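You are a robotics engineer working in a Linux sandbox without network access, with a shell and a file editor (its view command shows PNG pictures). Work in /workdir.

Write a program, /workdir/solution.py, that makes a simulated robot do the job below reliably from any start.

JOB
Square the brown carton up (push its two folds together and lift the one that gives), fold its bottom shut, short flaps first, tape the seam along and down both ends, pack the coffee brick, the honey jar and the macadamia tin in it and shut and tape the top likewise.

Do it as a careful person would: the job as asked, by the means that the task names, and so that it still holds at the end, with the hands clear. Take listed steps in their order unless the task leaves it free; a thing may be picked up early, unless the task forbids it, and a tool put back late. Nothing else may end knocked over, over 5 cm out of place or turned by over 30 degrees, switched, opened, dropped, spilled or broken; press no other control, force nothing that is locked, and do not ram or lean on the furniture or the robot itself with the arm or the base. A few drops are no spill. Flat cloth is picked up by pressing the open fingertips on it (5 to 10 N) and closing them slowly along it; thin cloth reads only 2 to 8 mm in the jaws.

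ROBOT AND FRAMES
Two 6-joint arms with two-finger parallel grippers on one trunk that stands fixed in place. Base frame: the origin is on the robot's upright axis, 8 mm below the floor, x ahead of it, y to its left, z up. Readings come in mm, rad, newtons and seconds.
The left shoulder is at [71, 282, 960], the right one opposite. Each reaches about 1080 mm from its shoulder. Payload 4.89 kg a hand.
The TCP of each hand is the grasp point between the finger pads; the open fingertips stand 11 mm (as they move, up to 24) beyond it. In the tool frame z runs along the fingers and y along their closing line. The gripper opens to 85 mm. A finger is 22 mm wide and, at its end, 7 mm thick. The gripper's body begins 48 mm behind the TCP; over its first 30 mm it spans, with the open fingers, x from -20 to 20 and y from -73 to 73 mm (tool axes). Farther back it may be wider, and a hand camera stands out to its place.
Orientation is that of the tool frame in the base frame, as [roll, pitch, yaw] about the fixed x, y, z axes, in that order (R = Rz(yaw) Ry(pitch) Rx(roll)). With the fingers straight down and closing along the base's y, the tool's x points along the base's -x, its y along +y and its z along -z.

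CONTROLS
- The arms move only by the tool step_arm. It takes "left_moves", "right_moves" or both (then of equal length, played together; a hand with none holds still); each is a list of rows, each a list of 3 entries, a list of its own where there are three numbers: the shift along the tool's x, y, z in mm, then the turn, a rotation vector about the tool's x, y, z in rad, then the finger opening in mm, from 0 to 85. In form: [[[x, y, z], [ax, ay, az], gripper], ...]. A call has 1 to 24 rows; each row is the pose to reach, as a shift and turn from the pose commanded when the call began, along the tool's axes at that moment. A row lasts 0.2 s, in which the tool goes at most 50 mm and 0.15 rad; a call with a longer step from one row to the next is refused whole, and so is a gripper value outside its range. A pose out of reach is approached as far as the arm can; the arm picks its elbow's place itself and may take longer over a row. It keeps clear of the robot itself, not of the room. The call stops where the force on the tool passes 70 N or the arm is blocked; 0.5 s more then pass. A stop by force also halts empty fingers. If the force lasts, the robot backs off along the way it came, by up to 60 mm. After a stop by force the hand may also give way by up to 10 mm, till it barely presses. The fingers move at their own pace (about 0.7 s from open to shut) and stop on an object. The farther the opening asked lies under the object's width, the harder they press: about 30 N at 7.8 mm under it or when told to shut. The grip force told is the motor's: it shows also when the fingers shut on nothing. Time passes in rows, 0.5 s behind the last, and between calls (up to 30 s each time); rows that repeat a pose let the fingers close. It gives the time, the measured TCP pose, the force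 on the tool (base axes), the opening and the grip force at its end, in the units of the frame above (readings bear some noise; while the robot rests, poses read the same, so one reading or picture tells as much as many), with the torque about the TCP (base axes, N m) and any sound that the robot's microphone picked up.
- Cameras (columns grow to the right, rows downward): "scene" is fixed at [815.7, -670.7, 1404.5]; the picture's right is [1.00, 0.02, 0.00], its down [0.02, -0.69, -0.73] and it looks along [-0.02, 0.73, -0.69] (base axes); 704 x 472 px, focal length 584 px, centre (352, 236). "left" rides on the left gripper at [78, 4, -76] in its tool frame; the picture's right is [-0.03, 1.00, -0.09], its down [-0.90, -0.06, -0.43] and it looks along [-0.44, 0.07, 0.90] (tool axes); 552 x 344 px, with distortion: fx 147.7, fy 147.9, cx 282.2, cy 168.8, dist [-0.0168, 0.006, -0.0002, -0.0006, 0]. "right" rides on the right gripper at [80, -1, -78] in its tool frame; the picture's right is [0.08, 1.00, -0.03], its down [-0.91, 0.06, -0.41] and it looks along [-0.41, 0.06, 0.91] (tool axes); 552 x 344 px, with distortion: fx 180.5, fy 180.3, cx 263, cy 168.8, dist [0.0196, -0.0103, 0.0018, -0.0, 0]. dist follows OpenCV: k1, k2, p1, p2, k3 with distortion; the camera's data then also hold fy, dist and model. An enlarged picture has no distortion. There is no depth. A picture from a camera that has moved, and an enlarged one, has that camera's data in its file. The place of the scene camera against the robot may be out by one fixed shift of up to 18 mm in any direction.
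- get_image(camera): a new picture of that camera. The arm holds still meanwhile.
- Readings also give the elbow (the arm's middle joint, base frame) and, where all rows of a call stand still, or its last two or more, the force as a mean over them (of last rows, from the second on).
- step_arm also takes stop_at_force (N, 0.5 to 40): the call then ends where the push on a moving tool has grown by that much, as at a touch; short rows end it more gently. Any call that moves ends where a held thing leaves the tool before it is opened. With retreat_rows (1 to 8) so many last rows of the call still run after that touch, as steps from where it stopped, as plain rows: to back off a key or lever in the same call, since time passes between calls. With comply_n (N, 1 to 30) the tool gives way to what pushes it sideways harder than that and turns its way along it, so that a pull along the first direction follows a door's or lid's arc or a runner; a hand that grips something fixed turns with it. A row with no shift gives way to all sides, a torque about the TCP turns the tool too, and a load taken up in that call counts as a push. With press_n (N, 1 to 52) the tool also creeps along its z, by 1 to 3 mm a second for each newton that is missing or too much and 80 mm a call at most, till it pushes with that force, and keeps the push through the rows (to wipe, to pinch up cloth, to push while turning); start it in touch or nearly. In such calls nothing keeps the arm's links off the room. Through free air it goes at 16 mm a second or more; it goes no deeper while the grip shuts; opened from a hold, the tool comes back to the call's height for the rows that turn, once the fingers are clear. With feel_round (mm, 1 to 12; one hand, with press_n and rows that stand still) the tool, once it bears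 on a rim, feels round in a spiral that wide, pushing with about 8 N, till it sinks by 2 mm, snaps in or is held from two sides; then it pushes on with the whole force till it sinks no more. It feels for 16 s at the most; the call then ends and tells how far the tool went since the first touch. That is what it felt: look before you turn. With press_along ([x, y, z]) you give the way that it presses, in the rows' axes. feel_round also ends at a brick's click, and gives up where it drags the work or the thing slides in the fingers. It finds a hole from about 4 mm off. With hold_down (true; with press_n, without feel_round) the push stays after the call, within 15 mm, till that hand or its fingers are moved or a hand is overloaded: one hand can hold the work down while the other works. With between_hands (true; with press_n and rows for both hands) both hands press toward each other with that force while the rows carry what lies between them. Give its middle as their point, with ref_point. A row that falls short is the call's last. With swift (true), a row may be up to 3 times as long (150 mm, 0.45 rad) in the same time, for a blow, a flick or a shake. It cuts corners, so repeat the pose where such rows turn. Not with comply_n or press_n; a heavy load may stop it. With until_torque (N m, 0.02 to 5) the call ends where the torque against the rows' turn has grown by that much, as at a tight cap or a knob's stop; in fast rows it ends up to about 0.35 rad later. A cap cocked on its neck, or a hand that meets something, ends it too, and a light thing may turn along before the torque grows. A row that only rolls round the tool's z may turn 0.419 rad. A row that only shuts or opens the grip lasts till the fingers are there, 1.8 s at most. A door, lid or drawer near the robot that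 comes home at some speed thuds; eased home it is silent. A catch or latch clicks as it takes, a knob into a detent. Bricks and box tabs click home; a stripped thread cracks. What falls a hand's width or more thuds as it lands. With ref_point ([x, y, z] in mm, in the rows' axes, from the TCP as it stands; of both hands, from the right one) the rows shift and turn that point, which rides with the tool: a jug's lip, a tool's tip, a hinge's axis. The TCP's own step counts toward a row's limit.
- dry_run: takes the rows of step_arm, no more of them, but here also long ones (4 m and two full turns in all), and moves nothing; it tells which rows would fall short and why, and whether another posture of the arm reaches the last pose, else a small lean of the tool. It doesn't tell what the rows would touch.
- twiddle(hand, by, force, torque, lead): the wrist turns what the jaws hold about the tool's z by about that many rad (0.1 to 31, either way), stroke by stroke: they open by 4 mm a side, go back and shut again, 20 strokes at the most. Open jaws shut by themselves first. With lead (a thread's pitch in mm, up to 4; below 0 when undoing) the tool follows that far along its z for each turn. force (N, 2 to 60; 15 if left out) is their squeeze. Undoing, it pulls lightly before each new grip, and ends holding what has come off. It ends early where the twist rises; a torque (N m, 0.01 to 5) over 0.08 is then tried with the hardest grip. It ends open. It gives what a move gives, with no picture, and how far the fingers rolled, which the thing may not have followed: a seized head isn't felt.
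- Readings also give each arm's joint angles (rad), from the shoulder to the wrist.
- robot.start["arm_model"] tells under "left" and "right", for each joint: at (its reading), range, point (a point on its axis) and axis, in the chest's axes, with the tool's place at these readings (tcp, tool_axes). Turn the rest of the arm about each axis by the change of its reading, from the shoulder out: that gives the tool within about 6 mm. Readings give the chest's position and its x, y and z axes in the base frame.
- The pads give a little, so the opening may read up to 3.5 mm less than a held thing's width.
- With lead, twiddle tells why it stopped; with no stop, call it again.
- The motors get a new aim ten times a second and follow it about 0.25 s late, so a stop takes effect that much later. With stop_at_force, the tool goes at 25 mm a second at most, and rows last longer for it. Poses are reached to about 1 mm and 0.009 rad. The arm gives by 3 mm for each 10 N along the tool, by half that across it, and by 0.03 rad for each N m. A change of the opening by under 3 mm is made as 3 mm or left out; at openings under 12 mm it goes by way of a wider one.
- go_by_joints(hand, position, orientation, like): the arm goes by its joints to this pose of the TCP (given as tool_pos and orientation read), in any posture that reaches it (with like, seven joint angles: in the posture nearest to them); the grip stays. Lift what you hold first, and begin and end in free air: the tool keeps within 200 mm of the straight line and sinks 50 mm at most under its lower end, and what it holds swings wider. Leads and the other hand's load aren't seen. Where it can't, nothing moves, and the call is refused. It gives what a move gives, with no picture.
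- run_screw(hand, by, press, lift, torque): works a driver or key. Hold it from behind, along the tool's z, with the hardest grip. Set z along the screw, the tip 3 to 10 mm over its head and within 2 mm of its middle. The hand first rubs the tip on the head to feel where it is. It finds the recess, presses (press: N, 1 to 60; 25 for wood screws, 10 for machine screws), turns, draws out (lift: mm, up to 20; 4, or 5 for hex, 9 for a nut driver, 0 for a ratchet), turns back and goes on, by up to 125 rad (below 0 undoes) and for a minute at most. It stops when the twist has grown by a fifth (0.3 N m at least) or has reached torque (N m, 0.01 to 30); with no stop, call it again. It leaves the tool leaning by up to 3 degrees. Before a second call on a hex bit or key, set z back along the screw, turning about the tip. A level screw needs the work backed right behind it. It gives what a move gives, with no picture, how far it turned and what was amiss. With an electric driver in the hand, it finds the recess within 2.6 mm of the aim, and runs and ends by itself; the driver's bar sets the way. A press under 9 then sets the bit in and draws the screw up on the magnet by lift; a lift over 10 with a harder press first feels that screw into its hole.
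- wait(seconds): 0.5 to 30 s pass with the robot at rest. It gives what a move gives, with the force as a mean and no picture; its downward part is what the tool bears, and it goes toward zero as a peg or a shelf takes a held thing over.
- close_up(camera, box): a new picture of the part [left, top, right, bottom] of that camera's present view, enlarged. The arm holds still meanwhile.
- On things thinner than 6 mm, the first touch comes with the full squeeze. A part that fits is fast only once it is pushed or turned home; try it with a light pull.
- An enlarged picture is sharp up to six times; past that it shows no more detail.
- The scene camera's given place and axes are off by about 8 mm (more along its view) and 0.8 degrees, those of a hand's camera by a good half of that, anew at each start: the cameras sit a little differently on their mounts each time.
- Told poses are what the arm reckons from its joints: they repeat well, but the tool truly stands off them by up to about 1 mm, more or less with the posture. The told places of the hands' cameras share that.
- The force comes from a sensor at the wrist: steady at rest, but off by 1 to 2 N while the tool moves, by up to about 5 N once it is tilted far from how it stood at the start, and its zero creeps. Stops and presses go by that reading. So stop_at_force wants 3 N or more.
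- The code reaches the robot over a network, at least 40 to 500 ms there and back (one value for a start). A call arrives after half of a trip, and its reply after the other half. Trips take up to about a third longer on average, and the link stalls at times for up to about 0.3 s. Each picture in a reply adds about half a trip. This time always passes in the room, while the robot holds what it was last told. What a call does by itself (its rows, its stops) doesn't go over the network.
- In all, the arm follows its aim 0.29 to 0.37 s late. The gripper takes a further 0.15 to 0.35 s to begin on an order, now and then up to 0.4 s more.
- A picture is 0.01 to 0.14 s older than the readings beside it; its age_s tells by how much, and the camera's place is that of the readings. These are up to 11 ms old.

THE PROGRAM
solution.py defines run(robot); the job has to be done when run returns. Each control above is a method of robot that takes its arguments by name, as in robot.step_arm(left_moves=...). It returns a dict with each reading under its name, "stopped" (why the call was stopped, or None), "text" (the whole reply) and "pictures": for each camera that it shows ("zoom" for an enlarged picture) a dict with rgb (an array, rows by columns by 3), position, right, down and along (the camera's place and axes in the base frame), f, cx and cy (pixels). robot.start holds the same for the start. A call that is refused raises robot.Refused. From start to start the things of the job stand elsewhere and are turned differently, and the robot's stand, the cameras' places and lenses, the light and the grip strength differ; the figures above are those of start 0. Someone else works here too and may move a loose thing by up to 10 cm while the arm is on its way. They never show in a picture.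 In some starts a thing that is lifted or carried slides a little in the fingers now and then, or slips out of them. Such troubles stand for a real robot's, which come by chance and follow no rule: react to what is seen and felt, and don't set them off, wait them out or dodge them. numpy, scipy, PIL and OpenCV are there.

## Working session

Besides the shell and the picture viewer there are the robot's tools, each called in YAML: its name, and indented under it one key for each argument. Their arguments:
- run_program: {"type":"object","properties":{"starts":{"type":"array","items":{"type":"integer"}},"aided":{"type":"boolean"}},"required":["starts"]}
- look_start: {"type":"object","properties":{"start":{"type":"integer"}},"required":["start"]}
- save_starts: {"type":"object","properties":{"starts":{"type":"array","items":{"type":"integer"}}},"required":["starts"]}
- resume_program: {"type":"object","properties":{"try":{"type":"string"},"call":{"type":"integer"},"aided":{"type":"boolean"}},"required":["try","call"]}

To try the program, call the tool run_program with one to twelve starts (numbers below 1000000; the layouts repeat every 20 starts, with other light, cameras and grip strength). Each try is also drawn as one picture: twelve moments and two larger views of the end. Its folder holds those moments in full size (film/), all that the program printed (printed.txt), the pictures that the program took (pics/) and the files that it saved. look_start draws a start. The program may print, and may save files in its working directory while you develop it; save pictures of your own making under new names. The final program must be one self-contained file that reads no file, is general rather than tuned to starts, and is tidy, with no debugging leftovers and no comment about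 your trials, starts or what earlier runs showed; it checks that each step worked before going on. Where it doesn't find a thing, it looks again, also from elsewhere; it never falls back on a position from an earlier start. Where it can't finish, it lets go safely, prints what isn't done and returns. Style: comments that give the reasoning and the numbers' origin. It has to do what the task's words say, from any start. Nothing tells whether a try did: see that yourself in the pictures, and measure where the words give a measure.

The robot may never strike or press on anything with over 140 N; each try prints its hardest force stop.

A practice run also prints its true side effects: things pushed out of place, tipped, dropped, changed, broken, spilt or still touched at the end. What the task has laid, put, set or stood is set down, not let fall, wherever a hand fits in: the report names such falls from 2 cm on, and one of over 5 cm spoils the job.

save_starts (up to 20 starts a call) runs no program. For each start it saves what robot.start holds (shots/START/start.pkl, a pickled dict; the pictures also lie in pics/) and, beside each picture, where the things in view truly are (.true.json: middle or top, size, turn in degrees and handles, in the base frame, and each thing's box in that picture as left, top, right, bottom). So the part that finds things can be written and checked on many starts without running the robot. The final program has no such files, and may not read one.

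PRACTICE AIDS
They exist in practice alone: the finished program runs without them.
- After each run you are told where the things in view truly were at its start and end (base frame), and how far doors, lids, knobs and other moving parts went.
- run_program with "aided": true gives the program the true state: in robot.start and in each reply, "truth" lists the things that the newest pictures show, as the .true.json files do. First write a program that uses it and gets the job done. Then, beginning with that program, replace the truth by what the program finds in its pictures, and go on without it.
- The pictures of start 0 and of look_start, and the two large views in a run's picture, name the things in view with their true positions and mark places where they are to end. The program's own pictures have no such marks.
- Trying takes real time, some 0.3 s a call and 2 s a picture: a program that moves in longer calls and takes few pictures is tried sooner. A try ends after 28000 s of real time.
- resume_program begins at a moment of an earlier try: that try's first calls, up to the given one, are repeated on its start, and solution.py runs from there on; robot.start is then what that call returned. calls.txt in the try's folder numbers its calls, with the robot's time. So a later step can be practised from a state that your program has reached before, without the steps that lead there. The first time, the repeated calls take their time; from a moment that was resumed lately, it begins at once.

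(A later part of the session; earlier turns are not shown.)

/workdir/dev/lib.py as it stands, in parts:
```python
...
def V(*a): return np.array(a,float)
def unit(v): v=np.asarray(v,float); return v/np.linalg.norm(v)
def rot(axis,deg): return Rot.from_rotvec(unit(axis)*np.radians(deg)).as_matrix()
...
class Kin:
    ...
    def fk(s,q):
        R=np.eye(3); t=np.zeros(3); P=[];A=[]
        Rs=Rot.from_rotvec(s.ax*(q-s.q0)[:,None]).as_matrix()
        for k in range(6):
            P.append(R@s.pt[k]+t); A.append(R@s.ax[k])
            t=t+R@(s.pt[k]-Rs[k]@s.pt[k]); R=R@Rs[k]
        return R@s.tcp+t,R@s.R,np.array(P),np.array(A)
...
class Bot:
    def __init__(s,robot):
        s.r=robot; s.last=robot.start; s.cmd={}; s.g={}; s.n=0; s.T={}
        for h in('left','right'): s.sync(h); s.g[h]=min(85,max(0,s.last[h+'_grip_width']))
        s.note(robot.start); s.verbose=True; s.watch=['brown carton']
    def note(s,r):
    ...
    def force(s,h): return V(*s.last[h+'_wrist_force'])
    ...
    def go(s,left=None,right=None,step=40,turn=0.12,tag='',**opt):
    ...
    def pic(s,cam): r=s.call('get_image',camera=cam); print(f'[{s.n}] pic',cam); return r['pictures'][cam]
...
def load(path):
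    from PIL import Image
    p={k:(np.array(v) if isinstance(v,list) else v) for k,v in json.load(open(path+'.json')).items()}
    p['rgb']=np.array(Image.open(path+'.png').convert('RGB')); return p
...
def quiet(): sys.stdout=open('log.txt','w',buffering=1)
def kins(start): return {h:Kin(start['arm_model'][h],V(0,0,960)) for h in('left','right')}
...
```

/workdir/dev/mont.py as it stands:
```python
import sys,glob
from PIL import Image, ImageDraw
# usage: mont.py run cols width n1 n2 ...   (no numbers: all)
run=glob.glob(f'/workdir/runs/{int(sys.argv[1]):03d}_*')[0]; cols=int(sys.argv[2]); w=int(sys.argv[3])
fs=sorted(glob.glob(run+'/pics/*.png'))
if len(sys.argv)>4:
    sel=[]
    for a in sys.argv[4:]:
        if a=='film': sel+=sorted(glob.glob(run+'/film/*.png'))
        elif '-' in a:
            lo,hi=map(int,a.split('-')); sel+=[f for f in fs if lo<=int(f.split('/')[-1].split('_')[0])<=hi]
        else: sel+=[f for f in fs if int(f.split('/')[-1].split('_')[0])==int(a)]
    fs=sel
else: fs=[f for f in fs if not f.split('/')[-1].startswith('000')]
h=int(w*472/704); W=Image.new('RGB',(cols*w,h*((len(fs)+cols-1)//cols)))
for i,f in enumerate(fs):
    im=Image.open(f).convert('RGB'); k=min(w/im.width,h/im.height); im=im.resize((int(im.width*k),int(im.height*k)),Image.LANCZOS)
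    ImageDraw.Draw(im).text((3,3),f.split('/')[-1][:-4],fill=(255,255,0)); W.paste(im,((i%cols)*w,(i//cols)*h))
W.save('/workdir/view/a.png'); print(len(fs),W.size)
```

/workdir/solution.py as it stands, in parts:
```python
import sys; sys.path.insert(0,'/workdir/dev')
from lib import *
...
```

View /workdir/view/b.png

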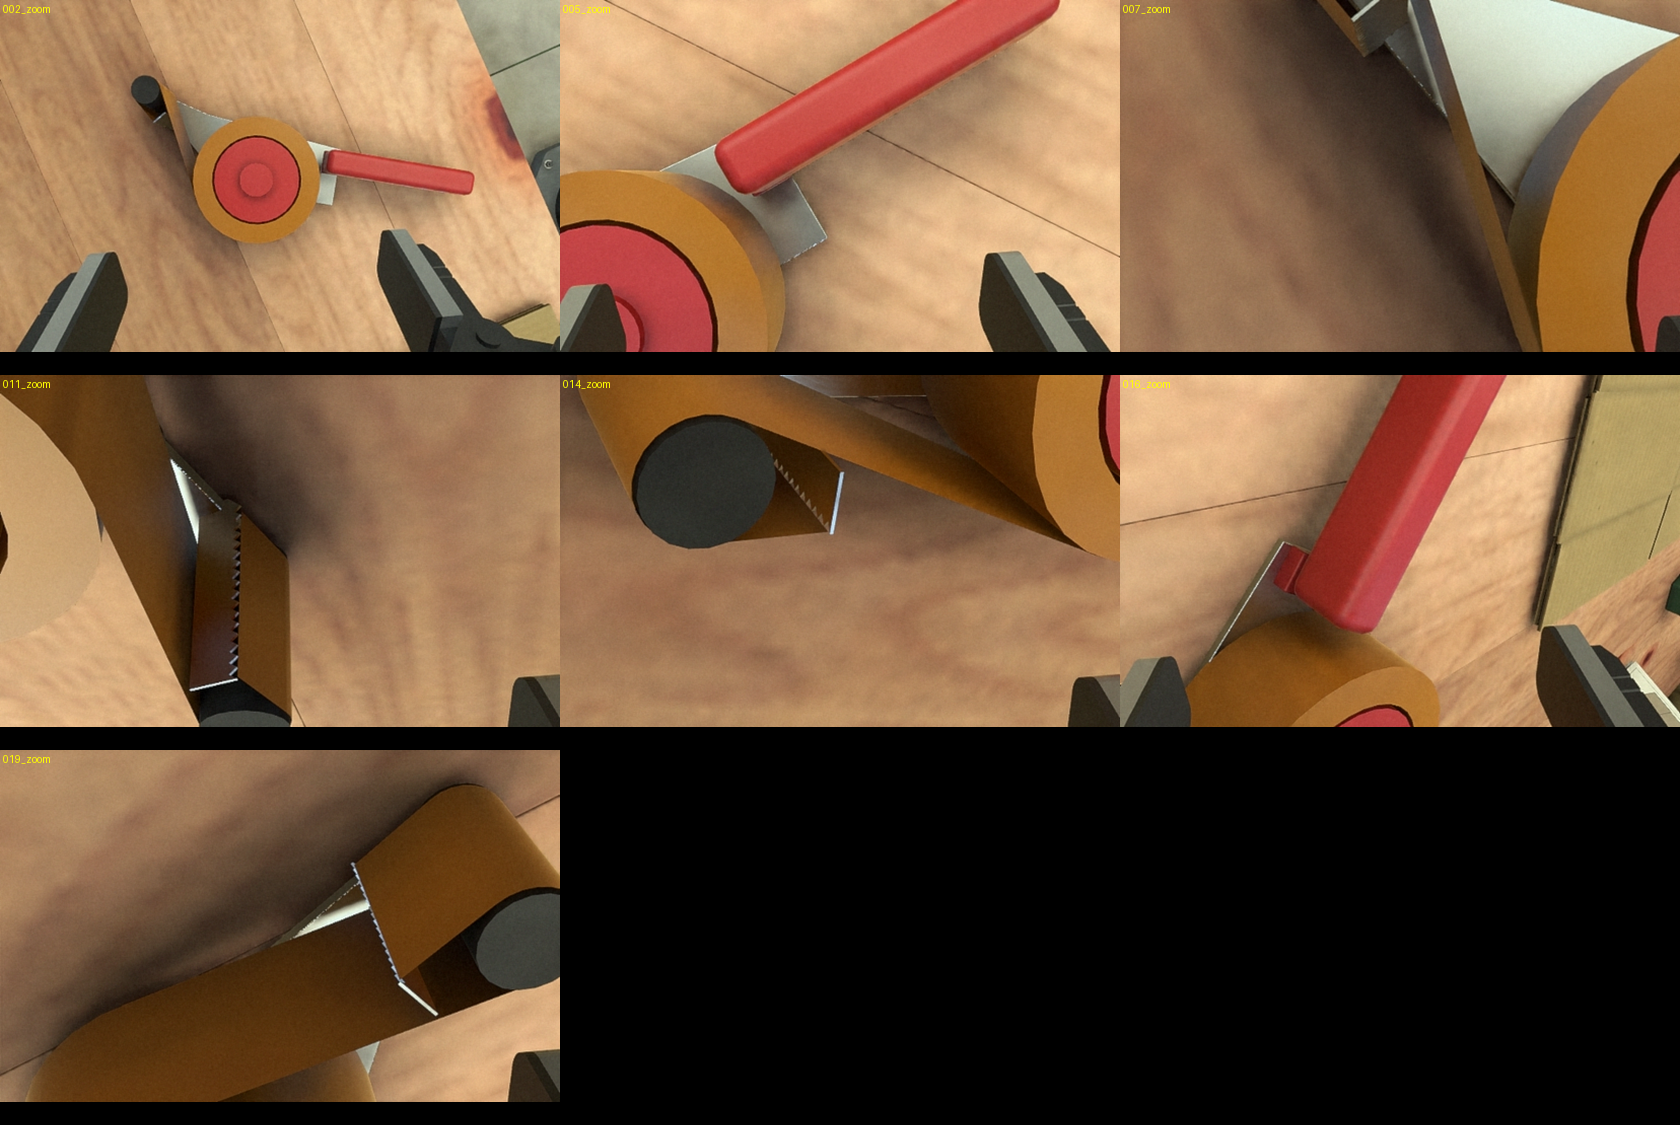

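View /workdir/view/a.png

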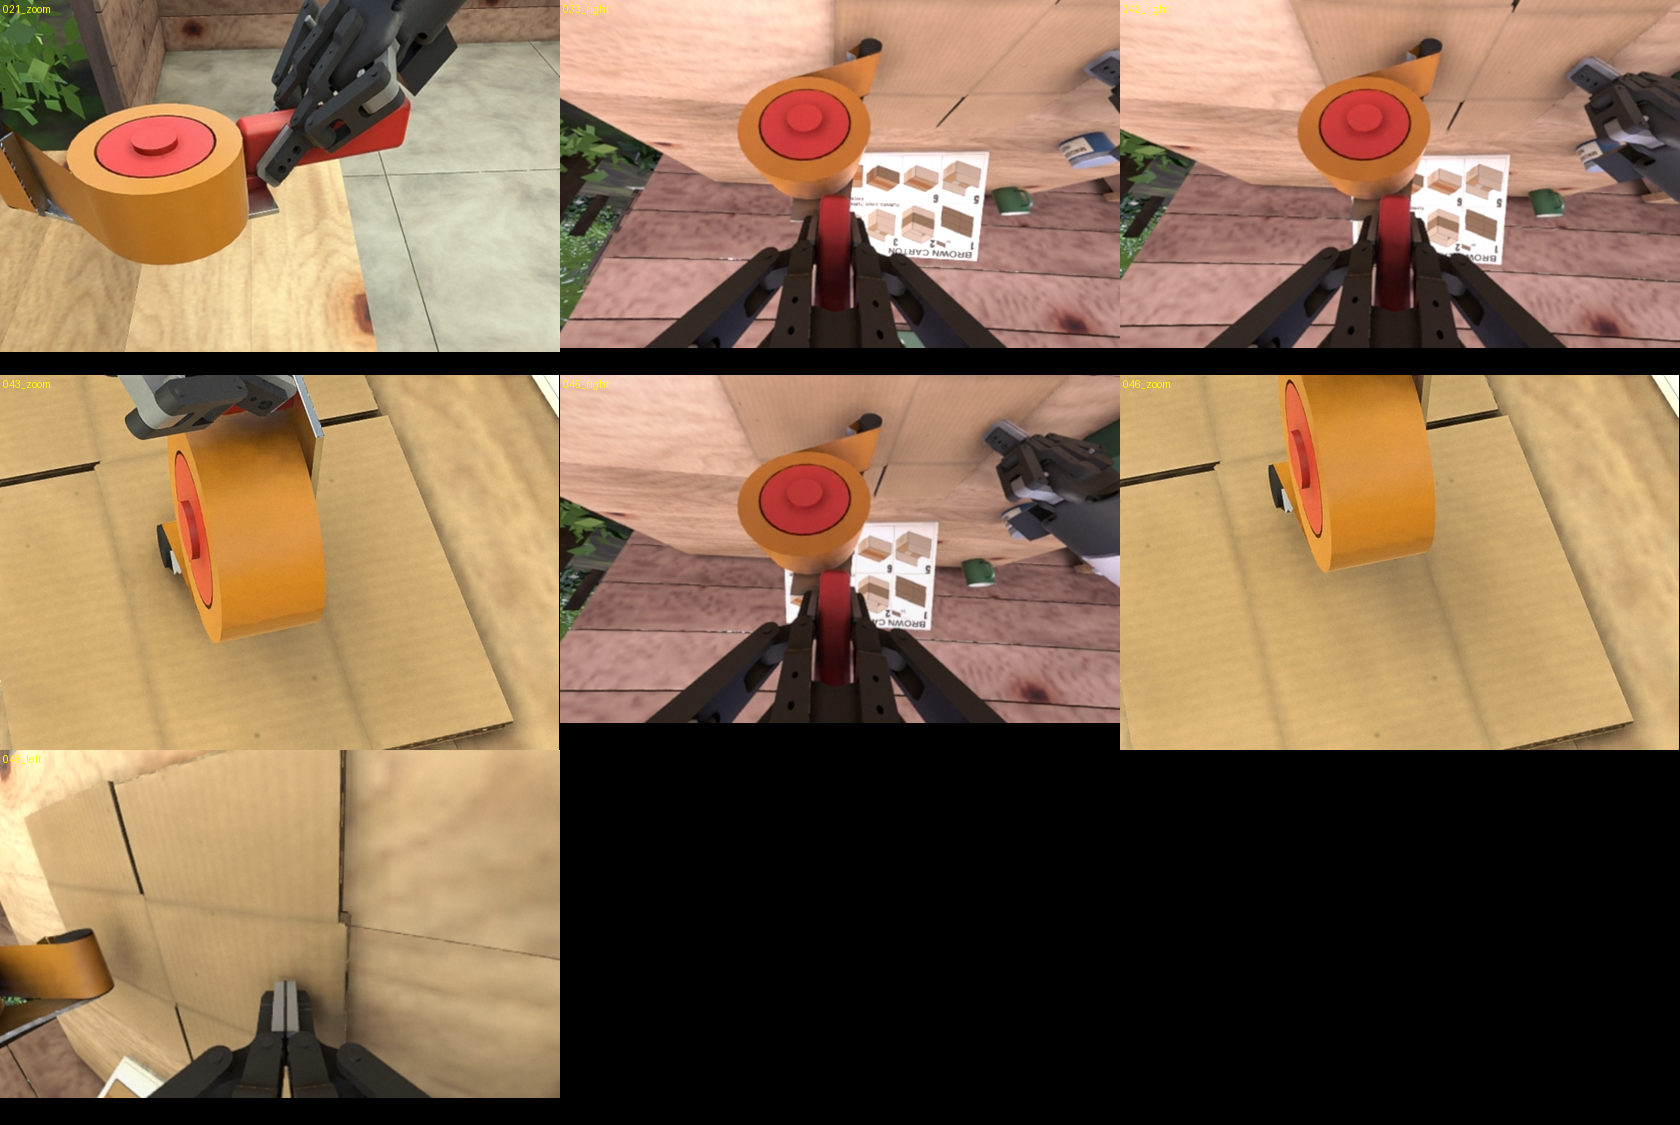

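```bash
cd /workdir && cat > dev/lay.py <<'E'
import sys; sys.path.insert(0,'/workdir/dev')
from lib import *
import glob
def things(s):
    T={}
    for f in glob.glob(f'/workdir/shots/{s}/pics/*.true.json'):
        for t in json.load(open(f))['things']: T[t['name'].replace('brown carton ','')]=t
    return T
if __name__=='__main__':
    st=pickle.load(open('shots/0/start.pkl','rb')); K=kins(st)
    for h in K:
        p,R,P,A=K[h].fk(V(0,0,np.pi/2,np.pi/2,np.pi/2,0)); print(h,p); print(P); print(np.round(A,2)); print(np.degrees(K[h].lim).T)
    for s in range(20):
        T=things(s); c=T['brown carton']
        print(s,c['centre'],c['yaw'],*[(k[:3],[int(x) for x in T[k]['centre'][:2]])+((int(T[k]['yaw']),) if k[0] in 'ct' else ()) for k in T if k in('coffee brick','honey jar','macadamia tin','tape gun')],[k for k in T if not any(w in k for w in('wall','flap','brick','jar','tin','gun','inside','carton'))])
E
python3 dev/lay.py
```

```text
left [ 552.  286. 1143.]
[[  60.  420.  960.]
 [  60.  282.  960.]
 [  60.  413. 1385.]
 [ 452.  413. 1385.]
 [ 452.  286. 1385.]
 [ 552.  286. 1285.]]
[[ 0.  0. -1.]
 [ 0.  1.  0.]
 [ 0.  1.  0.]
 [-0. -1. -0.]
 [ 1. -0.  0.]
 [-0.  0.  1.]]
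[[-170.  -95.    2.  -66. -170. -175.]
 [ 170.  112.  164.  273.  170.  175.]]
right [ 552.  -285.9 1143. ]
[[  60. -420.  960.]
 [  60. -282.  960.]
 [  60. -413. 1385.]
 [ 452. -413. 1385.]
 [ 452. -286. 1385.]
 [ 552. -286. 1285.]]
[[ 0.  0.  1.]
 [-0.  1.  0.]
 [-0.  1. -0.]
 [ 0. -1. -0.]
 [-1. -0.  0.]
 [-0.  0. -1.]]
[[-170.  -95.    2.  -66. -170. -175.]
 [ 170.  112.  164.  273.  170.  175.]]Traceback (most recent call last):
  File "/workdir/dev/lay.py", line 14, in <module>
    T=things(s); c=T['brown carton']
                   ~^^^^^^^^^^^^^^^^
KeyError: 'brown carton'
```

```bash
cd /workdir && python3 - <<'E'
import sys; sys.path.insert(0,'dev')
from lay import *
for s in range(20):
    T=things(s); c=T.get('brown carton')
    if c is None:
        w=T['left wall']; c={'centre':w['centre'],'yaw':'?'}
    print(s,c['centre'],c['yaw'],*[(k[:3],[int(x) for x in T[k]['centre'][:2]])+((int(T[k]['yaw']),) if k[0] in 'ct' else ()) for k in sorted(T) if k in('coffee brick','honey jar','macadamia tin','tape gun')],[k for k in T if not any(w in k for w in('wall','flap','brick','jar','tin','gun','inside','carton'))])
E
```

```text
Traceback (most recent call last):
  File "<stdin>", line 6, in <module>
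KeyError: 'left wall'
```

```bash
cd /workdir && python3 - <<'E'
import sys; sys.path.insert(0,'dev')
from lay import *
for s in range(20):
    T=things(s); c=T.get('brown carton')
    if c is None:
        c={'centre':'?','yaw':list(T)}
    print(s,c['centre'],c['yaw'],*[(k[:3],[int(x) for x in T[k]['centre'][:2]])+((int(T[k]['yaw']),) if k[0] in 'ct' else ()) for k in sorted(T) if k in('coffee brick','honey jar','macadamia tin','tape gun')],[k for k in T if not any(w in k for w in('wall','flap','brick','jar','tin','gun','inside','carton'))])
E
```

```text
0 ? ['coffee brick', 'inside', 'honey jar', 'macadamia tin', 'back bottom flap', 'right bottom flap', 'front bottom flap', 'back wall', 'left bottom flap', 'right wall'] ('cof', [751, 225], 48) ('hon', [999, 219]) ('mac', [791, 84]) []
1 [833.0, -103.0, 748.0] -79.0 ('cof', [865, 186], -40) ('hon', [874, 291]) ('mac', [683, 143]) []
2 [781.0, 54.0, 736.0] -100.0 ('cof', [982, 121], 39) ('hon', [755, 301]) ('mac', [825, 204]) []
3 [818.0, -220.0, 735.0] -81.0 ('cof', [1037, 107], 65) ('hon', [850, 18]) ('mac', [850, 164]) []
4 [855.0, -32.0, 746.0] -99.0 ('cof', [953, 181], 170) ('hon', [748, 138]) ('mac', [861, 304]) []
5 [837.0, -157.0, 744.0] -117.0 ('cof', [933, 181], -12) ('hon', [774, 53]) ('mac', [779, 184]) []
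6 [734.0, -231.0, 732.0] -106.0 ('cof', [839, -98], -164) ('hon', [672, -31]) ('mac', [862, 92]) []
7 [813.0, -268.0, 736.0] -81.0 ('cof', [913, 44], 34) ('hon', [696, -78]) ('mac', [770, 51]) []
8 [754.0, -182.0, 749.0] -92.0 ('cof', [840, 13], -58) ('hon', [685, 43]) ('mac', [739, 168]) []
9 [833.0, -221.0, 733.0] -114.0 ('cof', [1003, 125], -148) ('hon', [801, -45]) ('mac', [802, 78]) []
10 ? ['coffee brick', 'inside', 'honey jar', 'macadamia tin', 'right wall', 'right bottom flap', 'back wall', 'back bottom flap', 'back top flap', 'front bottom flap', 'red tape gun', 'left bottom flap', 'front top flap', 'left wall'] ('cof', [763, 131], 23) ('hon', [832, 236]) ('mac', [715, -101]) []
11 [839.0, -120.0, 734.0] -87.0 ('cof', [837, 145], 69) ('hon', [736, 98]) ('mac', [984, 182]) []
12 ? ['coffee brick', 'inside', 'honey jar', 'macadamia tin', 'back bottom flap', 'right bottom flap', 'back wall', 'right wall', 'front bottom flap', 'left bottom flap', 'left wall', 'back top flap', 'right top flap', 'front top flap', 'left top flap', 'red tape gun'] ('cof', [800, -57], -178) ('hon', [754, 122]) ('mac', [926, -14]) []
13 [752.0, -128.0, 735.0] -87.0 ('cof', [953, 42], -153) ('hon', [845, 182]) ('mac', [808, 29]) []
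14 [819.0, -189.0, 746.0] -87.0 ('cof', [965, 106], -7) ('hon', [836, 44]) ('mac', [788, 129]) []
15 [835.0, -37.0, 732.0] -69.0 ('cof', [948, 333], -58) ('hon', [823, 227]) ('mac', [690, 325]) []
16 [775.0, -93.0, 743.0] -97.0 ('cof', [1018, 64], -81) ('hon', [888, 73]) ('mac', [715, 173]) []
17 ? ['coffee brick', 'inside', 'honey jar', 'macadamia tin', 'back bottom flap', 'right bottom flap', 'back wall', 'right wall', 'front bottom flap', 'left bottom flap', 'right top flap', 'back top flap', 'left wall'] ('cof', [956, -23], -11) ('hon', [705, 13]) ('mac', [772, 186]) []
18 [748.0, -56.0, 744.0] -65.0 ('cof', [809, 165], -49) ('hon', [671, 242]) ('mac', [937, 145]) []
19 [738.0, -194.0, 732.0] -92.0 ('cof', [838, 93], -88) ('hon', [811, -26]) ('mac', [746, 201]) []
```

```bash
cd /workdir && cat > dev/lay.py <<'E'
import sys; sys.path.insert(0,'/workdir/dev')
from lib import *
import glob
def things(s):
    T={}
    for f in glob.glob(f'/workdir/shots/{s}/pics/*.true.json'):
        for t in json.load(open(f))['things']: T[t['name'].replace('brown carton ','')]=t
    return T
def carton(T):
    "fold A on the table (mid of the tube's length) and u"
    yaw=T['inside']['yaw']; u=rot(Z,yaw)@X; v=np.cross(Z,u)
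    zt=T['honey jar']['foot_top_z'][0]
    c=V(*T['inside']['top']); c=c+45*v; c[2]=zt
    return c-105*u,u,zt
if __name__=='__main__':
    ims=[]
    for s in range(20):
        T=things(s); A,u,zt=carton(T); v=np.cross(Z,u)
        im=np.full((260,480,3),255,np.uint8)
        P=lambda p:(int((400-p[1])*0.42),int((1180-p[0])*0.42))
        poly=lambda pts,c:cv2.polylines(im,[np.array([P(p) for p in pts])],True,c,1,cv2.LINE_AA)
        for y in(-400,-200,0,200): cv2.line(im,P((1180,y)),P((560,y)),(220,220,220))
        for x in(660,800,1000,1085): cv2.line(im,P((x,400)),P((x,-800)),(200,200,200))
        poly([A-126*v,A+360*u-126*v,A+360*u+126*v,A+126*v],(0,80,160)); poly([A-51*v,A+360*u-51*v,A+360*u+51*v,A+51*v],(0,80,160))
        for k,c in(('honey jar',(0,160,255)),('macadamia tin',(255,0,0))): cv2.circle(im,P(T[k]['centre']),11,c,1,cv2.LINE_AA)
        t=T['coffee brick']; R=rot(Z,t['yaw']); poly([V(*t['centre'])+R@V(a*50,b*25,0) for a,b in((1,1),(1,-1),(-1,-1),(-1,1))],(0,140,0))
        if 'red tape gun' in T:
            t=T['red tape gun']; R=rot(Z,t['yaw']); c=V(*t['centre']); poly([c+R@V(a,b,0) for a,b in((-153,-9),(-153,-31),(153,-60),(130,-25),(80,50),(0,55),(-20,-9))],(0,0,255))
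        for h,y in((0,420),(1,-420)): cv2.circle(im,P((60,y)),int(926*.42),(230,200,200),1)
        cv2.putText(im,f"{s} yaw {T['inside']['yaw']:.0f}",(350,20),0,0.5,(0,0,0)); cv2.rectangle(im,(0,0),(479,259),(0,0,0))
        ims.append(im)
    cv2.imwrite('/workdir/view/a.png',np.vstack([np.hstack(ims[i:i+4]) for i in range(0,20,4)]))
E
python3 dev/lay.py
```

```text
(no output)
```

View /workdir/view/a.png

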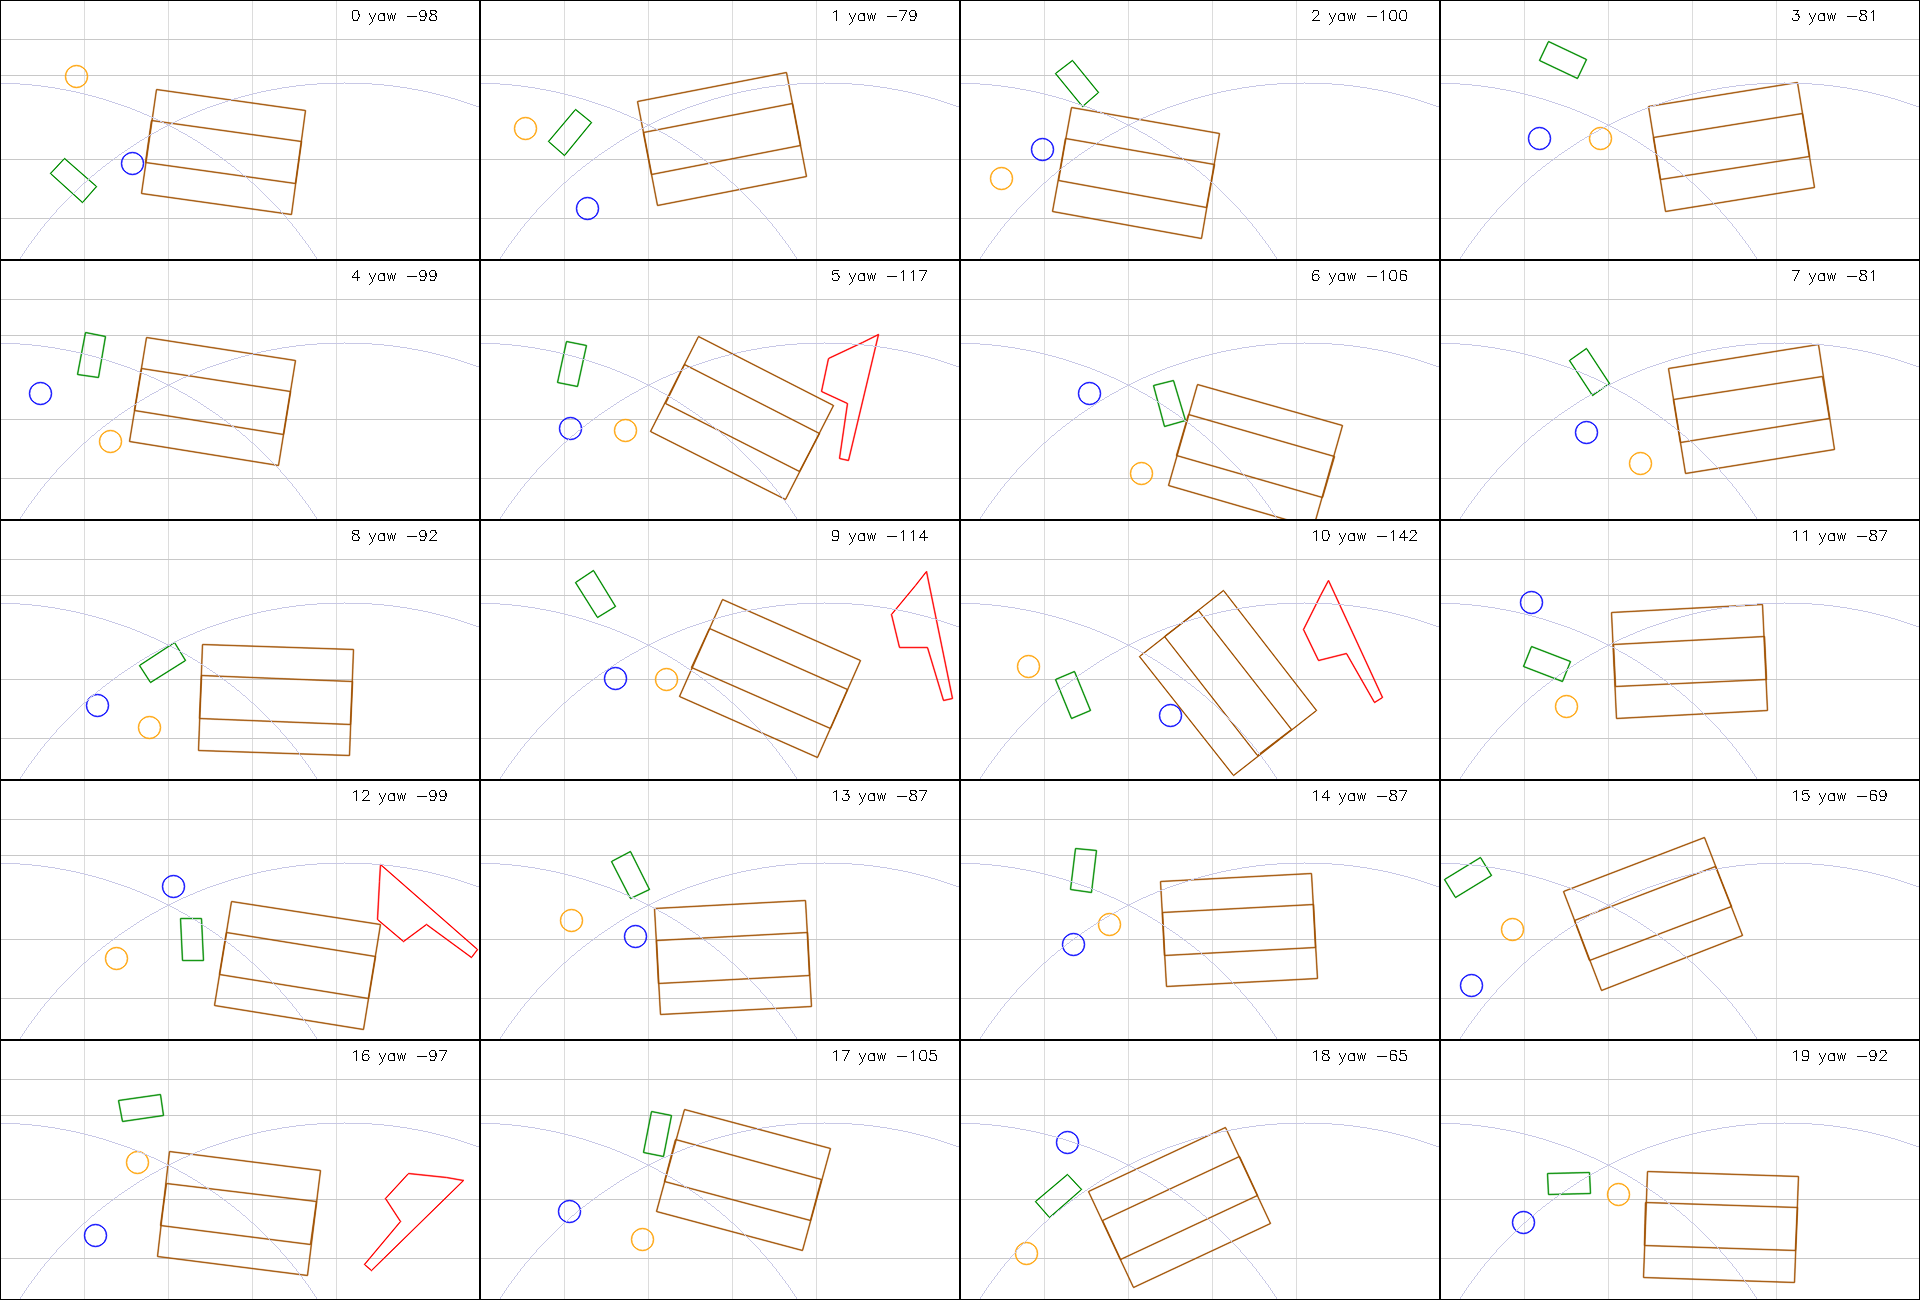

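```bash
cd /workdir && cat >> dev/lib.py <<'E'

MIR=np.diag([1.,-1,1])
def aik(h,p,R):
    "closed-form joints (deg) for one pose, elbow up, wrist unflipped; also stretch (wrist-1 distance / 817) and joint points"
    p=np.asarray(p,float)
    if h=='left': p=MIR@p; R=MIR@R@MIR
    z=R[:,2]; W=p-242*z-V(60,-420,960); rho=np.hypot(W[0],W[1])
    q1=np.arctan2(W[1],W[0])-np.arcsin(min(1,134/rho)); r=V(np.cos(q1),np.sin(q1),0); l=np.cross(Z,r)
    a=unit(np.cross(z,l)); W1=W-100*a; x,y=W1@r,W1[2]; d=np.hypot(x,y)
    q3=np.arccos(np.clip((d*d-425**2-392**2)/(2*425*392),-1,1)); q2=np.arctan2(x,y)-np.arctan2(392*np.sin(q3),425+392*np.cos(q3))
    q4=(q2+q3+np.pi/2-np.arctan2(a@r,a[2])+1.2)%(2*np.pi)-1.2; q5=np.arccos(np.clip(z@l,-1,1)); q6=np.arctan2(a@R[:,1],-a@R[:,0])
    return np.degrees([q1,q2,q3,q4,q5,q6]),d/817
E
python3 - <<'E'
import sys; sys.path.insert(0,'/workdir/dev')
from lib import *
K=kins(pickle.load(open('/workdir/shots/11/start.pkl','rb')))
rng=np.random.default_rng(0)
for h in K:
    for i in range(3):
        q=V(0.2,0.4,1.3,1.9,1.5,0)+rng.uniform(-.6,.6,6); p,R,_,_=K[h].fk(q); print(h,np.degrees(q),*aik(h,p,R))
E
```

```text
left [ 20.9   7.1  42.9  75.6 107.5  28.4] [ 20.9   7.1  43.   75.6 107.5  28.4] 0.9306798670745948
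left [ 18.8  38.7  77.5 138.8 107.7 -34.2] [ 18.8  38.7  77.5 138.8 107.7 -34.2] 0.7803821388718043
left [ 36.   -9.1  90.3  86.6 110.9   2.9] [ 36.   -9.2  90.3  86.6 110.9   2.9] 0.7058876889346184
right [-2.3 17.6 42.1 83.  97.7 10.1] [-2.3 17.6 42.1 83.  97.7 10.1] 0.9335162704657626
right [ 19.4  14.9 108.7 141.9  98.7  10.3] [ 19.4  14.9 108.7 141.9  98.7  10.3] 0.5840007121117984
right [ 24.4  15.3  49.4 124.1  87.7 -13. ] [ 24.4  15.3  49.4 124.1  87.7 -13. ] 0.9086980554611268
```

```bash
cd /workdir && cat > dev/t1.py <<'E'
import sys; sys.path.insert(0,'/workdir/dev')
from lib import *
def sq(h,c,u,phi,beta=65,half=108,g=60):
    s=1 if h=='left' else -1; v=np.cross(Z,u); d=rot(-u,phi)@v; b=np.radians(beta)
    z=np.cos(b)*s*u+np.sin(b)*d; x=-np.sin(b)*s*u+np.cos(b)*d; R=np.column_stack([x,np.cross(z,x),z])
    return c-s*half*u-R@V(-11,0,19),R
if __name__=='__main__':
  for c in (V(780,-100,860),V(780,-200,860),V(760,-300,860)):
    for beta in(45,65):
        for phi in(15,30,105,120):
            print(c,beta,phi,*[f"{aik(h,*sq(h,c,-Y,phi,beta))[0]} {aik(h,*sq(h,c,-Y,phi,beta))[1]:.2f}" for h in('left','right')])
E
python3 dev/t1.py
```

```text
[ 780. -100.  860.] 45 15 [  8.7  62.2  90.9 229.9  53.4 -87.2] 0.70 [-12.1  59.  100.8 230.4  33.5 -95.6] 0.64
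[ 780. -100.  860.] 45 30 [  8.4  55.9  94.  213.4  52.4 -84.7] 0.68 [ -11.7   51.   105.   208.2   35.3 -100.1] 0.61
[ 780. -100.  860.] 45 105 [  6.3  52.2  64.3 107.8  43.7 -81.1] 0.85 [  -8.6   47.4   69.6   94.3   47.8 -101.2] 0.82
[ 780. -100.  860.] 45 120 [  6.   59.   49.6  84.1  42.3 -82.3] 0.91 [ -8.1  54.9  54.8  73.4  49.5 -99.3] 0.89
[ 780. -100.  860.] 65 15 [ 17.   59.4  94.9 230.6  81.5 -85.6] 0.68 [ -4.9  55.6 108.3 238.2  60.2 -91.5] 0.59
[ 780. -100.  860.] 65 30 [ 16.3  51.6  97.5 211.7  79.3 -81.8] 0.66 [ -4.7  46.5 111.  216.3  61.  -92.7] 0.57
[ 780. -100.  860.] 65 105 [ 11.2  54.5  51.2  96.1  62.6 -77.7] 0.90 [ -3.1  47.   63.5  94.2  65.8 -93.3] 0.85
[ 780. -100.  860.] 65 120 [ 10.5  67.7  25.   67.5  60.1 -79.5] 0.98 [ -2.9  57.8  43.1  69.7  66.5 -92.7] 0.93
[ 780. -200.  860.] 45 15 [ 18.   65.5  81.4 225.   62.5 -84.8] 0.76 [ -22.3   58.   102.1  223.4   24.  -104. ] 0.63
[ 780. -200.  860.] 45 30 [ 17.5  59.7  84.5 210.2  60.7 -80. ] 0.74 [ -21.6   48.8  106.8  196.8   28.  -113.1] 0.60
[ 780. -200.  860.] 45 105 [ 13.4  57.6  55.7 112.   43.1 -70.9] 0.88 [ -16.    47.9   67.2   86.6   51.  -110. ] 0.83
[ 780. -200.  860.] 45 120 [ 12.7  64.7  40.   87.5  39.9 -72.7] 0.94 [ -15.2   55.9   51.8   67.1   53.8 -106.3] 0.90
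[ 780. -200.  860.] 65 15 [ 26.1  63.3  83.5 223.3  90.3 -83.5] 0.75 [-16.6  54.9 110.5 237.3  49.  -95.6] 0.57
[ 780. -200.  860.] 65 30 [ 25.1  56.   86.5 205.5  87.2 -77.7] 0.73 [ -15.9   45.2  113.5  213.4   51.6 -100. ] 0.55
[ 780. -200.  860.] 65 105 [ 17.8  62.3  37.   93.1  61.7 -70.4] 0.95 [ -10.5   46.2   64.2   91.1   68.1 -100.9] 0.85
[ 780. -200.  860.] 65 120 [ 16.8  80.5   0.   58.8  57.6 -72.8] 1.02 [ -9.8  57.1  43.9  67.5  70.2 -99. ] 0.93
[ 760. -300.  860.] 45 15 [ 27.   68.9  72.2 220.   71.3 -82.9] 0.81 [ -32.7   54.9  106.3  207.7   15.4 -121.7] 0.60
[ 760. -300.  860.] 45 30 [ 26.3  63.4  75.4 206.5  68.7 -76.3] 0.79 [ -31.7   44.6  109.8  177.2   22.6 -133.2] 0.58
[ 760. -300.  860.] 45 105 [ 20.4  62.7  47.4 116.4  43.4 -60.7] 0.92 [ -23.7   47.7   66.4   80.7   55.  -118.3] 0.84
[ 760. -300.  860.] 45 120 [ 19.4  70.1  31.   92.   38.3 -62.4] 0.96 [ -22.4   55.8   51.4   63.    58.7 -112.7] 0.90
[ 760. -300.  860.] 65 15 [ 34.6  67.7  71.9 215.8  98.6 -81.4] 0.81 [ -28.7   54.   113.2  234.6   37.7 -101.8] 0.55
[ 760. -300.  860.] 65 30 [ 33.5  60.5  75.5 199.   94.7 -73.9] 0.79 [ -27.4   43.2  116.7  207.8   42.5 -109.9] 0.53
[ 760. -300.  860.] 65 105 [ 24.4  71.6  19.1  88.2  61.2 -62.9] 0.99 [ -18.2   44.5   66.7   89.1   70.8 -108.6] 0.84
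[ 760. -300.  860.] 65 120 [ 23.   81.2   0.   63.4  55.5 -65.8] 1.05 [ -16.9   55.    47.6   67.2   74.2 -105.2] 0.92
```

```bash
cd /workdir && cat >> dev/lib.py <<'E'
def sq(h,c,u,phi,beta=65,half=108):
    s=1 if h=='left' else -1; v=np.cross(Z,u); d=rot(-u,phi)@v; b=np.radians(beta)
    z=np.cos(b)*s*u+np.sin(b)*d; x=-np.sin(b)*s*u+np.cos(b)*d; R=np.column_stack([x,np.cross(z,x),z])
    return c-s*half*u-R@V(-11,0,19),R,60
def flaps(b):
    o={t['name'].replace('brown carton ',''):t['now'] for t in b.last.get('truth',[]) if 'now' in t}
    w=[o[k] for k in('left wall','right wall') if k in o]
    c=[t for t in b.last.get('truth',[]) if t['name']=='brown carton']
    return f"th={w[0] if w else None} "+' '.join(e[0]+':'+','.join(f"{s[0]}{o[s+' '+e+' flap']:.0f}" for s in('left','right','front','back') if s+' '+e+' flap' in o) for e in('bottom','top'))+(f" c={c[0]['centre']} {c[0]['yaw']}/{c[0]['tilt']}" if c else '')
E
cat > solution.py <<'E'
import sys; sys.path.insert(0,'/workdir/dev')
from lib import *
def run(robot):
    quiet()
    b=Bot(robot); b.g={'left':60,'right':60}; zt=732; b.verbose=False
    def rep(s): print(s,flaps(b),'FL',b.force('left'),'FR',b.force('right'))
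    u=rot(Z,-81)@X; v=np.cross(Z,u); c=V(852,-163,zt+76)
    pl,Rl=b.cmd['left']; pr,Rr=b.cmd['right']
    b.go(left=[(pl+10*Z-10*v,),(pl+40*Z-90*v,),(pl+100*Z-130*v-100*u,)],right=[(pr+30*u+30*Z,)]); rep('clear')
    both=lambda f:dict(left=f('left'),right=f('right'))
    b.go(**both(lambda h:[sq(h,c+60*Z,u,30,65,170),sq(h,c,u,30,65,130)])); rep('beside')
    for half in(114,110,108,106,104,103):
        b.go(**both(lambda h:[sq(h,c,u,30,65,half)]),step=5); rep(half)
    b.pic('scene')
    c1=V(780,-160,zt+170)
    b.go(**both(lambda h:[sq(h,c+40*Z,u,30,65,103)]),step=15); rep('lift')
    for k in range(1,7):
        t=k/6; b.go(**both(lambda h:[sq(h,(c+40*Z)*(1-t)+c1*t+25*np.sin(np.pi*t)*Z,rot(Z,-9*t)@u,30+90*t,65-20*t,103)]),step=20,turn=0.07); rep(t)
    b.pic('scene')
    for z in(140,132,128,126,124):
        b.go(**both(lambda h:[sq(h,V(780,-160,zt+z),-Y,120,45,103)]),step=10); rep(z)
    b.go(**both(lambda h:[sq(h,V(780,-160,zt+z),-Y,120,45,140)]),step=10); rep('free')
    b.go(**both(lambda h:[sq(h,V(700,-160,zt+z+30),-Y,60,60,220)])); rep('free')
    b.pic('scene'); b.pic('left'); b.pic('right')
E
```

```text
(no output)
```

resume_program:
  try: "016_start11"
  call: 89
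  aided: true

```text
start 11: the program ran to its end; ended at 170 s after 27 calls; force stops 0; side effects: none; picture: runs/017_start11/film.png
truly, at the start (base frame, mm): brown carton middle [839.0, -120.0, 734.0], turned -87.0 degrees; coffee brick middle [837.0, 145.0, 757.0], turned 69.0 degrees; brown carton inside top [794.0, -122.0, 811.0], turned -87.0 degrees; honey jar middle [736.0, 98.0, 765.0], turned -69.0 degrees; macadamia tin middle [984.0, 182.0, 761.0], turned 29.0 degrees; brown carton back bottom flap middle [758.0, -274.0, 743.0], turned to 0.0 degrees (shut 90.0, open 0.0); brown carton right bottom flap middle [764.0, -304.0, 737.0], turned to -0.0 degrees (shut 90.0, open 0.0); brown carton back wall middle [847.0, -270.0, 743.0], turned to 178.0 degrees (shut 90.0, open 0.0); brown carton front bottom flap middle [750.0, -125.0, 734.0], turned to 0.0 degrees (shut 90.0, open 0.0); brown carton right wall middle [848.0, -300.0, 737.0], turned to 2.0 degrees (shut 90.0, open 0.0); brown carton left bottom flap middle [753.0, -94.0, 740.0], turned to 0.0 degrees (shut 90.0, open 0.0); brown carton left wall middle [837.0, -90.0, 740.0], turned to 2.0 degrees (shut 90.0, open 0.0); brown carton right top flap middle [933.0, -295.0, 737.0], turned to -0.0 degrees (shut 90.0, open 0.0); brown carton back top flap middle [936.0, -265.0, 743.0], turned to 0.0 degrees (shut 90.0, open 0.0)
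truly, at the end (base frame, mm): brown carton middle [707.0, -160.0, 859.0], turned -90.0 degrees; coffee brick middle [837.0, 145.0, 757.0], turned 69.0 degrees; brown carton inside top [784.0, -160.0, 903.0], turned -90.0 degrees; honey jar middle [736.0, 98.0, 765.0], turned -69.0 degrees; macadamia tin middle [984.0, 182.0, 761.0], turned 29.0 degrees; brown carton left wall middle [785.0, -53.0, 859.0], turned to 90.4 degrees (shut 90.0, open 0.0); brown carton right wall middle [783.0, -267.0, 859.0], turned to 90.4 degrees (shut 90.0, open 0.0); brown carton right bottom flap middle [783.0, -267.0, 944.0], turned to -1.1 degrees (shut 90.0, open 0.0); brown carton left bottom flap middle [785.0, -52.0, 944.0], turned to -0.6 degrees (shut 90.0, open 0.0); brown carton left top flap middle [785.0, -53.0, 774.0], turned to 0.0 degrees (shut 90.0, open 0.0); brown carton right top flap middle [783.0, -267.0, 774.0], turned to -0.0 degrees (shut 90.0, open 0.0); brown carton front bottom flap middle [707.0, -160.0, 948.0], turned to -0.0 degrees (shut 90.0, open 0.0); brown carton front top flap middle [707.0, -160.0, 770.0], turned to 0.6 degrees (shut 90.0, open 0.0); brown carton back wall middle [861.0, -160.0, 859.0], turned to 89.6 degrees (shut 90.0, open 0.0); brown carton back bottom flap middle [858.0, -160.0, 947.0], turned to 3.4 degrees (shut 90.0, open 0.0); red tape gun middle [920.0, -537.0, 761.0], turned 17.0 degrees
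truly, parts that move: brown carton back bottom flap turns from 90 (shut) to 0 (open) degrees: 0 at the start, 0 to 12.4 on the way, 3.4 at the end; brown carton right bottom flap turns from 90 (shut) to 0 (open) degrees: -0 at the start, -3 to -0 on the way, -1.1 at the end; brown carton back wall turns from 90 (shut) to 0 (open) degrees: 178 at the start, 45 to 178 on the way, 89.6 at the end; brown carton front bottom flap turns from 90 (shut) to 0 (open) degrees: 0 at the start, 0 to 1.4 on the way, -0 at the end; brown carton right wall turns from 90 (shut) to 0 (open) degrees: 2 at the start, 2 to 135 on the way, 90.4 at the end; brown carton left bottom flap turns from 90 (shut) to 0 (open) degrees: 0 at the start, -0.6 to 0 on the way, -0.6 at the end; brown carton left wall turns from 90 (shut) to 0 (open) degrees: 2 at the start, 2 to 135 on the way, 90.4 at the end; brown carton right top flap turns from 90 (shut) to 0 (open) degrees: -0 at the start, -0 to -0 on the way, -0 at the end
```

```bash
cd /workdir && cat runs/017_start11/log.txt; tail -1 runs/017_start11/calls.txt; python3 dev/mont.py 17 3 520
```

```text
clear th=87.9 b:l-1,r-1,f-0,b3 t:l0,r-0,f0,b0 c=[852.0, -163.0, 734.0] -81.0/0 FL [ 0.7  0.7 -0.8] FR [1.2 1.3 0.3]
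beside th=87.9 b:l-1,r-1,f-0,b3 t:l0,r-0,f0,b0 c=[852.0, -163.0, 734.0] -81.0/0 FL [ 1.3  1.5 -0.9] FR [-0.9 -0.9  0.3]
114 th=87.9 b:l-1,r-1,f-0,b3 t:l0,r-0,f0,b0 c=[852.0, -163.0, 734.0] -81.0/0 FL [ 1.2  2.2 -1.3] FR [-1.9 -0.4  0.1]
110 th=88.0 b:l-1,r-1,f-0,b3 t:l0,r-0,f0,b0 c=[851.0, -161.0, 734.0] -81.0/0 FL [ 1.3  2.5 -0.8] FR [-1.2 -1.2  0.2]
108 th=89.8 b:l-1,r-1,f0,b3 t:l0,r-0,f0,b0 c=[852.0, -163.0, 734.0] -81.0/0 FL [ 0.7  5.8 -1.2] FR [-0.6 -4.   0.6]
106 th=89.9 b:l-1,r-1,f0,b3 t:l0,r-0,f0,b0 c=[852.0, -163.0, 734.0] -81.0/0 FL [-0.3  9.8 -1. ] FR [ 0.1 -8.3  0.4]
104 th=90.0 b:l-1,r-1,f0,b3 t:l0,r-0,f0,b0 c=[852.0, -163.0, 734.0] -81.0/0 FL [-0.9 13.  -0.9] FR [  0.3 -12.3   0.4]
103 th=90.1 b:l-1,r-1,f0,b3 t:l0,r-0,f0,b0 c=[852.0, -163.0, 734.0] -81.0/0 FL [-1.4 14.9 -0.7] FR [  0.9 -13.8   0.2]
[9] pic scene
lift th=90.1 b:l-1,r-1,f0,b3 t:l0,r-0,f0,b0 c=[852.0, -164.0, 773.0] -81.0/0 FL [-0.5 15.4 -2.3] FR [  0.9 -14.3  -0.8]
0.16666666666666666 th=89.9 b:l-1,r-1,f0,b3 t:l0,r-0,f0,b0 c=[822.0, -166.0, 798.0] -83.0/15 FL [-0.5 14.3 -2.1] FR [  1.  -13.1  -1.2]
0.3333333333333333 th=90.0 b:l-1,r-1,f0,b3 t:l0,r-0,f0,b0 c=[792.0, -166.0, 823.0] -84.0/30 FL [-0.5 14.  -1.6] FR [  1.3 -12.9  -0.4]
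0.5 th=90.4 b:l-1,r-1,f0,b3 t:l0,r-0,f0,b0 c=[765.0, -166.0, 847.0] -86.0/45 FL [-0.6 13.8 -1.5] FR [  2.8 -12.4  -1.1]
0.6666666666666666 th=90.5 b:l-1,r-1,f0,b3 t:l0,r-0,f0,b0 c=[741.0, -165.0, 869.0] -87.0/60 FL [-0.6 12.9 -1.5] FR [  3.  -12.   -1.1]
0.8333333333333334 th=90.5 b:l-1,r-1,f-0,b3 t:l0,r-0,f0,b0 c=[722.0, -163.0, 886.0] -89.0/75 FL [ 0.  13.4 -0.2] FR [  3.5 -12.   -1.2]
1.0 th=91.0 b:l-1,r-1,f-0,b3 t:l0,r-0,f0,b0 c=[708.0, -160.0, 902.0] -91.0/90 FL [-0.3 13.8  0.4] FR [  3.8 -11.9  -1.4]
[17] pic scene
140 th=90.9 b:l-1,r-1,f-0,b3 t:l0,r-0,f0,b0 c=[708.0, -160.0, 872.0] -90.0/90 FL [-0.1 15.   0.4] FR [  3.7 -12.7  -0.2]
132 th=90.8 b:l-1,r-1,f-0,b3 t:l0,r-0,f0,b0 c=[708.0, -160.0, 864.0] -91.0/90 FL [-0.3 14.7  0.1] FR [  4.1 -13.2  -1.3]
128 th=90.7 b:l-1,r-1,f-0,b3 t:l0,r-0,f0,b0 c=[708.0, -160.0, 860.0] -90.0/90 FL [-0.7 13.4  1.3] FR [  3.8 -12.2  -1.2]
126 th=90.4 b:l-1,r-1,f-0,b3 t:l0,r-0,f0,b0 c=[708.0, -160.0, 859.0] -90.0/90 FL [-0.2 14.   3. ] FR [  3.7 -13.1  -0.8]
124 th=90.4 b:l-1,r-1,f-0,b3 t:l0,r-0,f0,b0 c=[708.0, -160.0, 859.0] -90.0/90 FL [-0.7 11.9  7.1] FR [  4.9 -12.3   3. ]
free th=90.4 b:l-1,r-1,f-0,b3 t:l0,r-0,f1,b-0 c=[707.0, -160.0, 859.0] -90.0/90 FL [0.1 0.5 0.3] FR [ 4.6  1.3 -1.4]
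free th=90.4 b:l-1,r-1,f-0,b3 t:l0,r-0,f1,b-0 c=[707.0, -160.0, 859.0] -90.0/90 FL [ 1.   0.4 -0.3] FR [0.4 0.3 0.2]
[25] pic scene
[26] pic left
[27] pic right
116 169.8 s get_image
6 (1560, 696)
```

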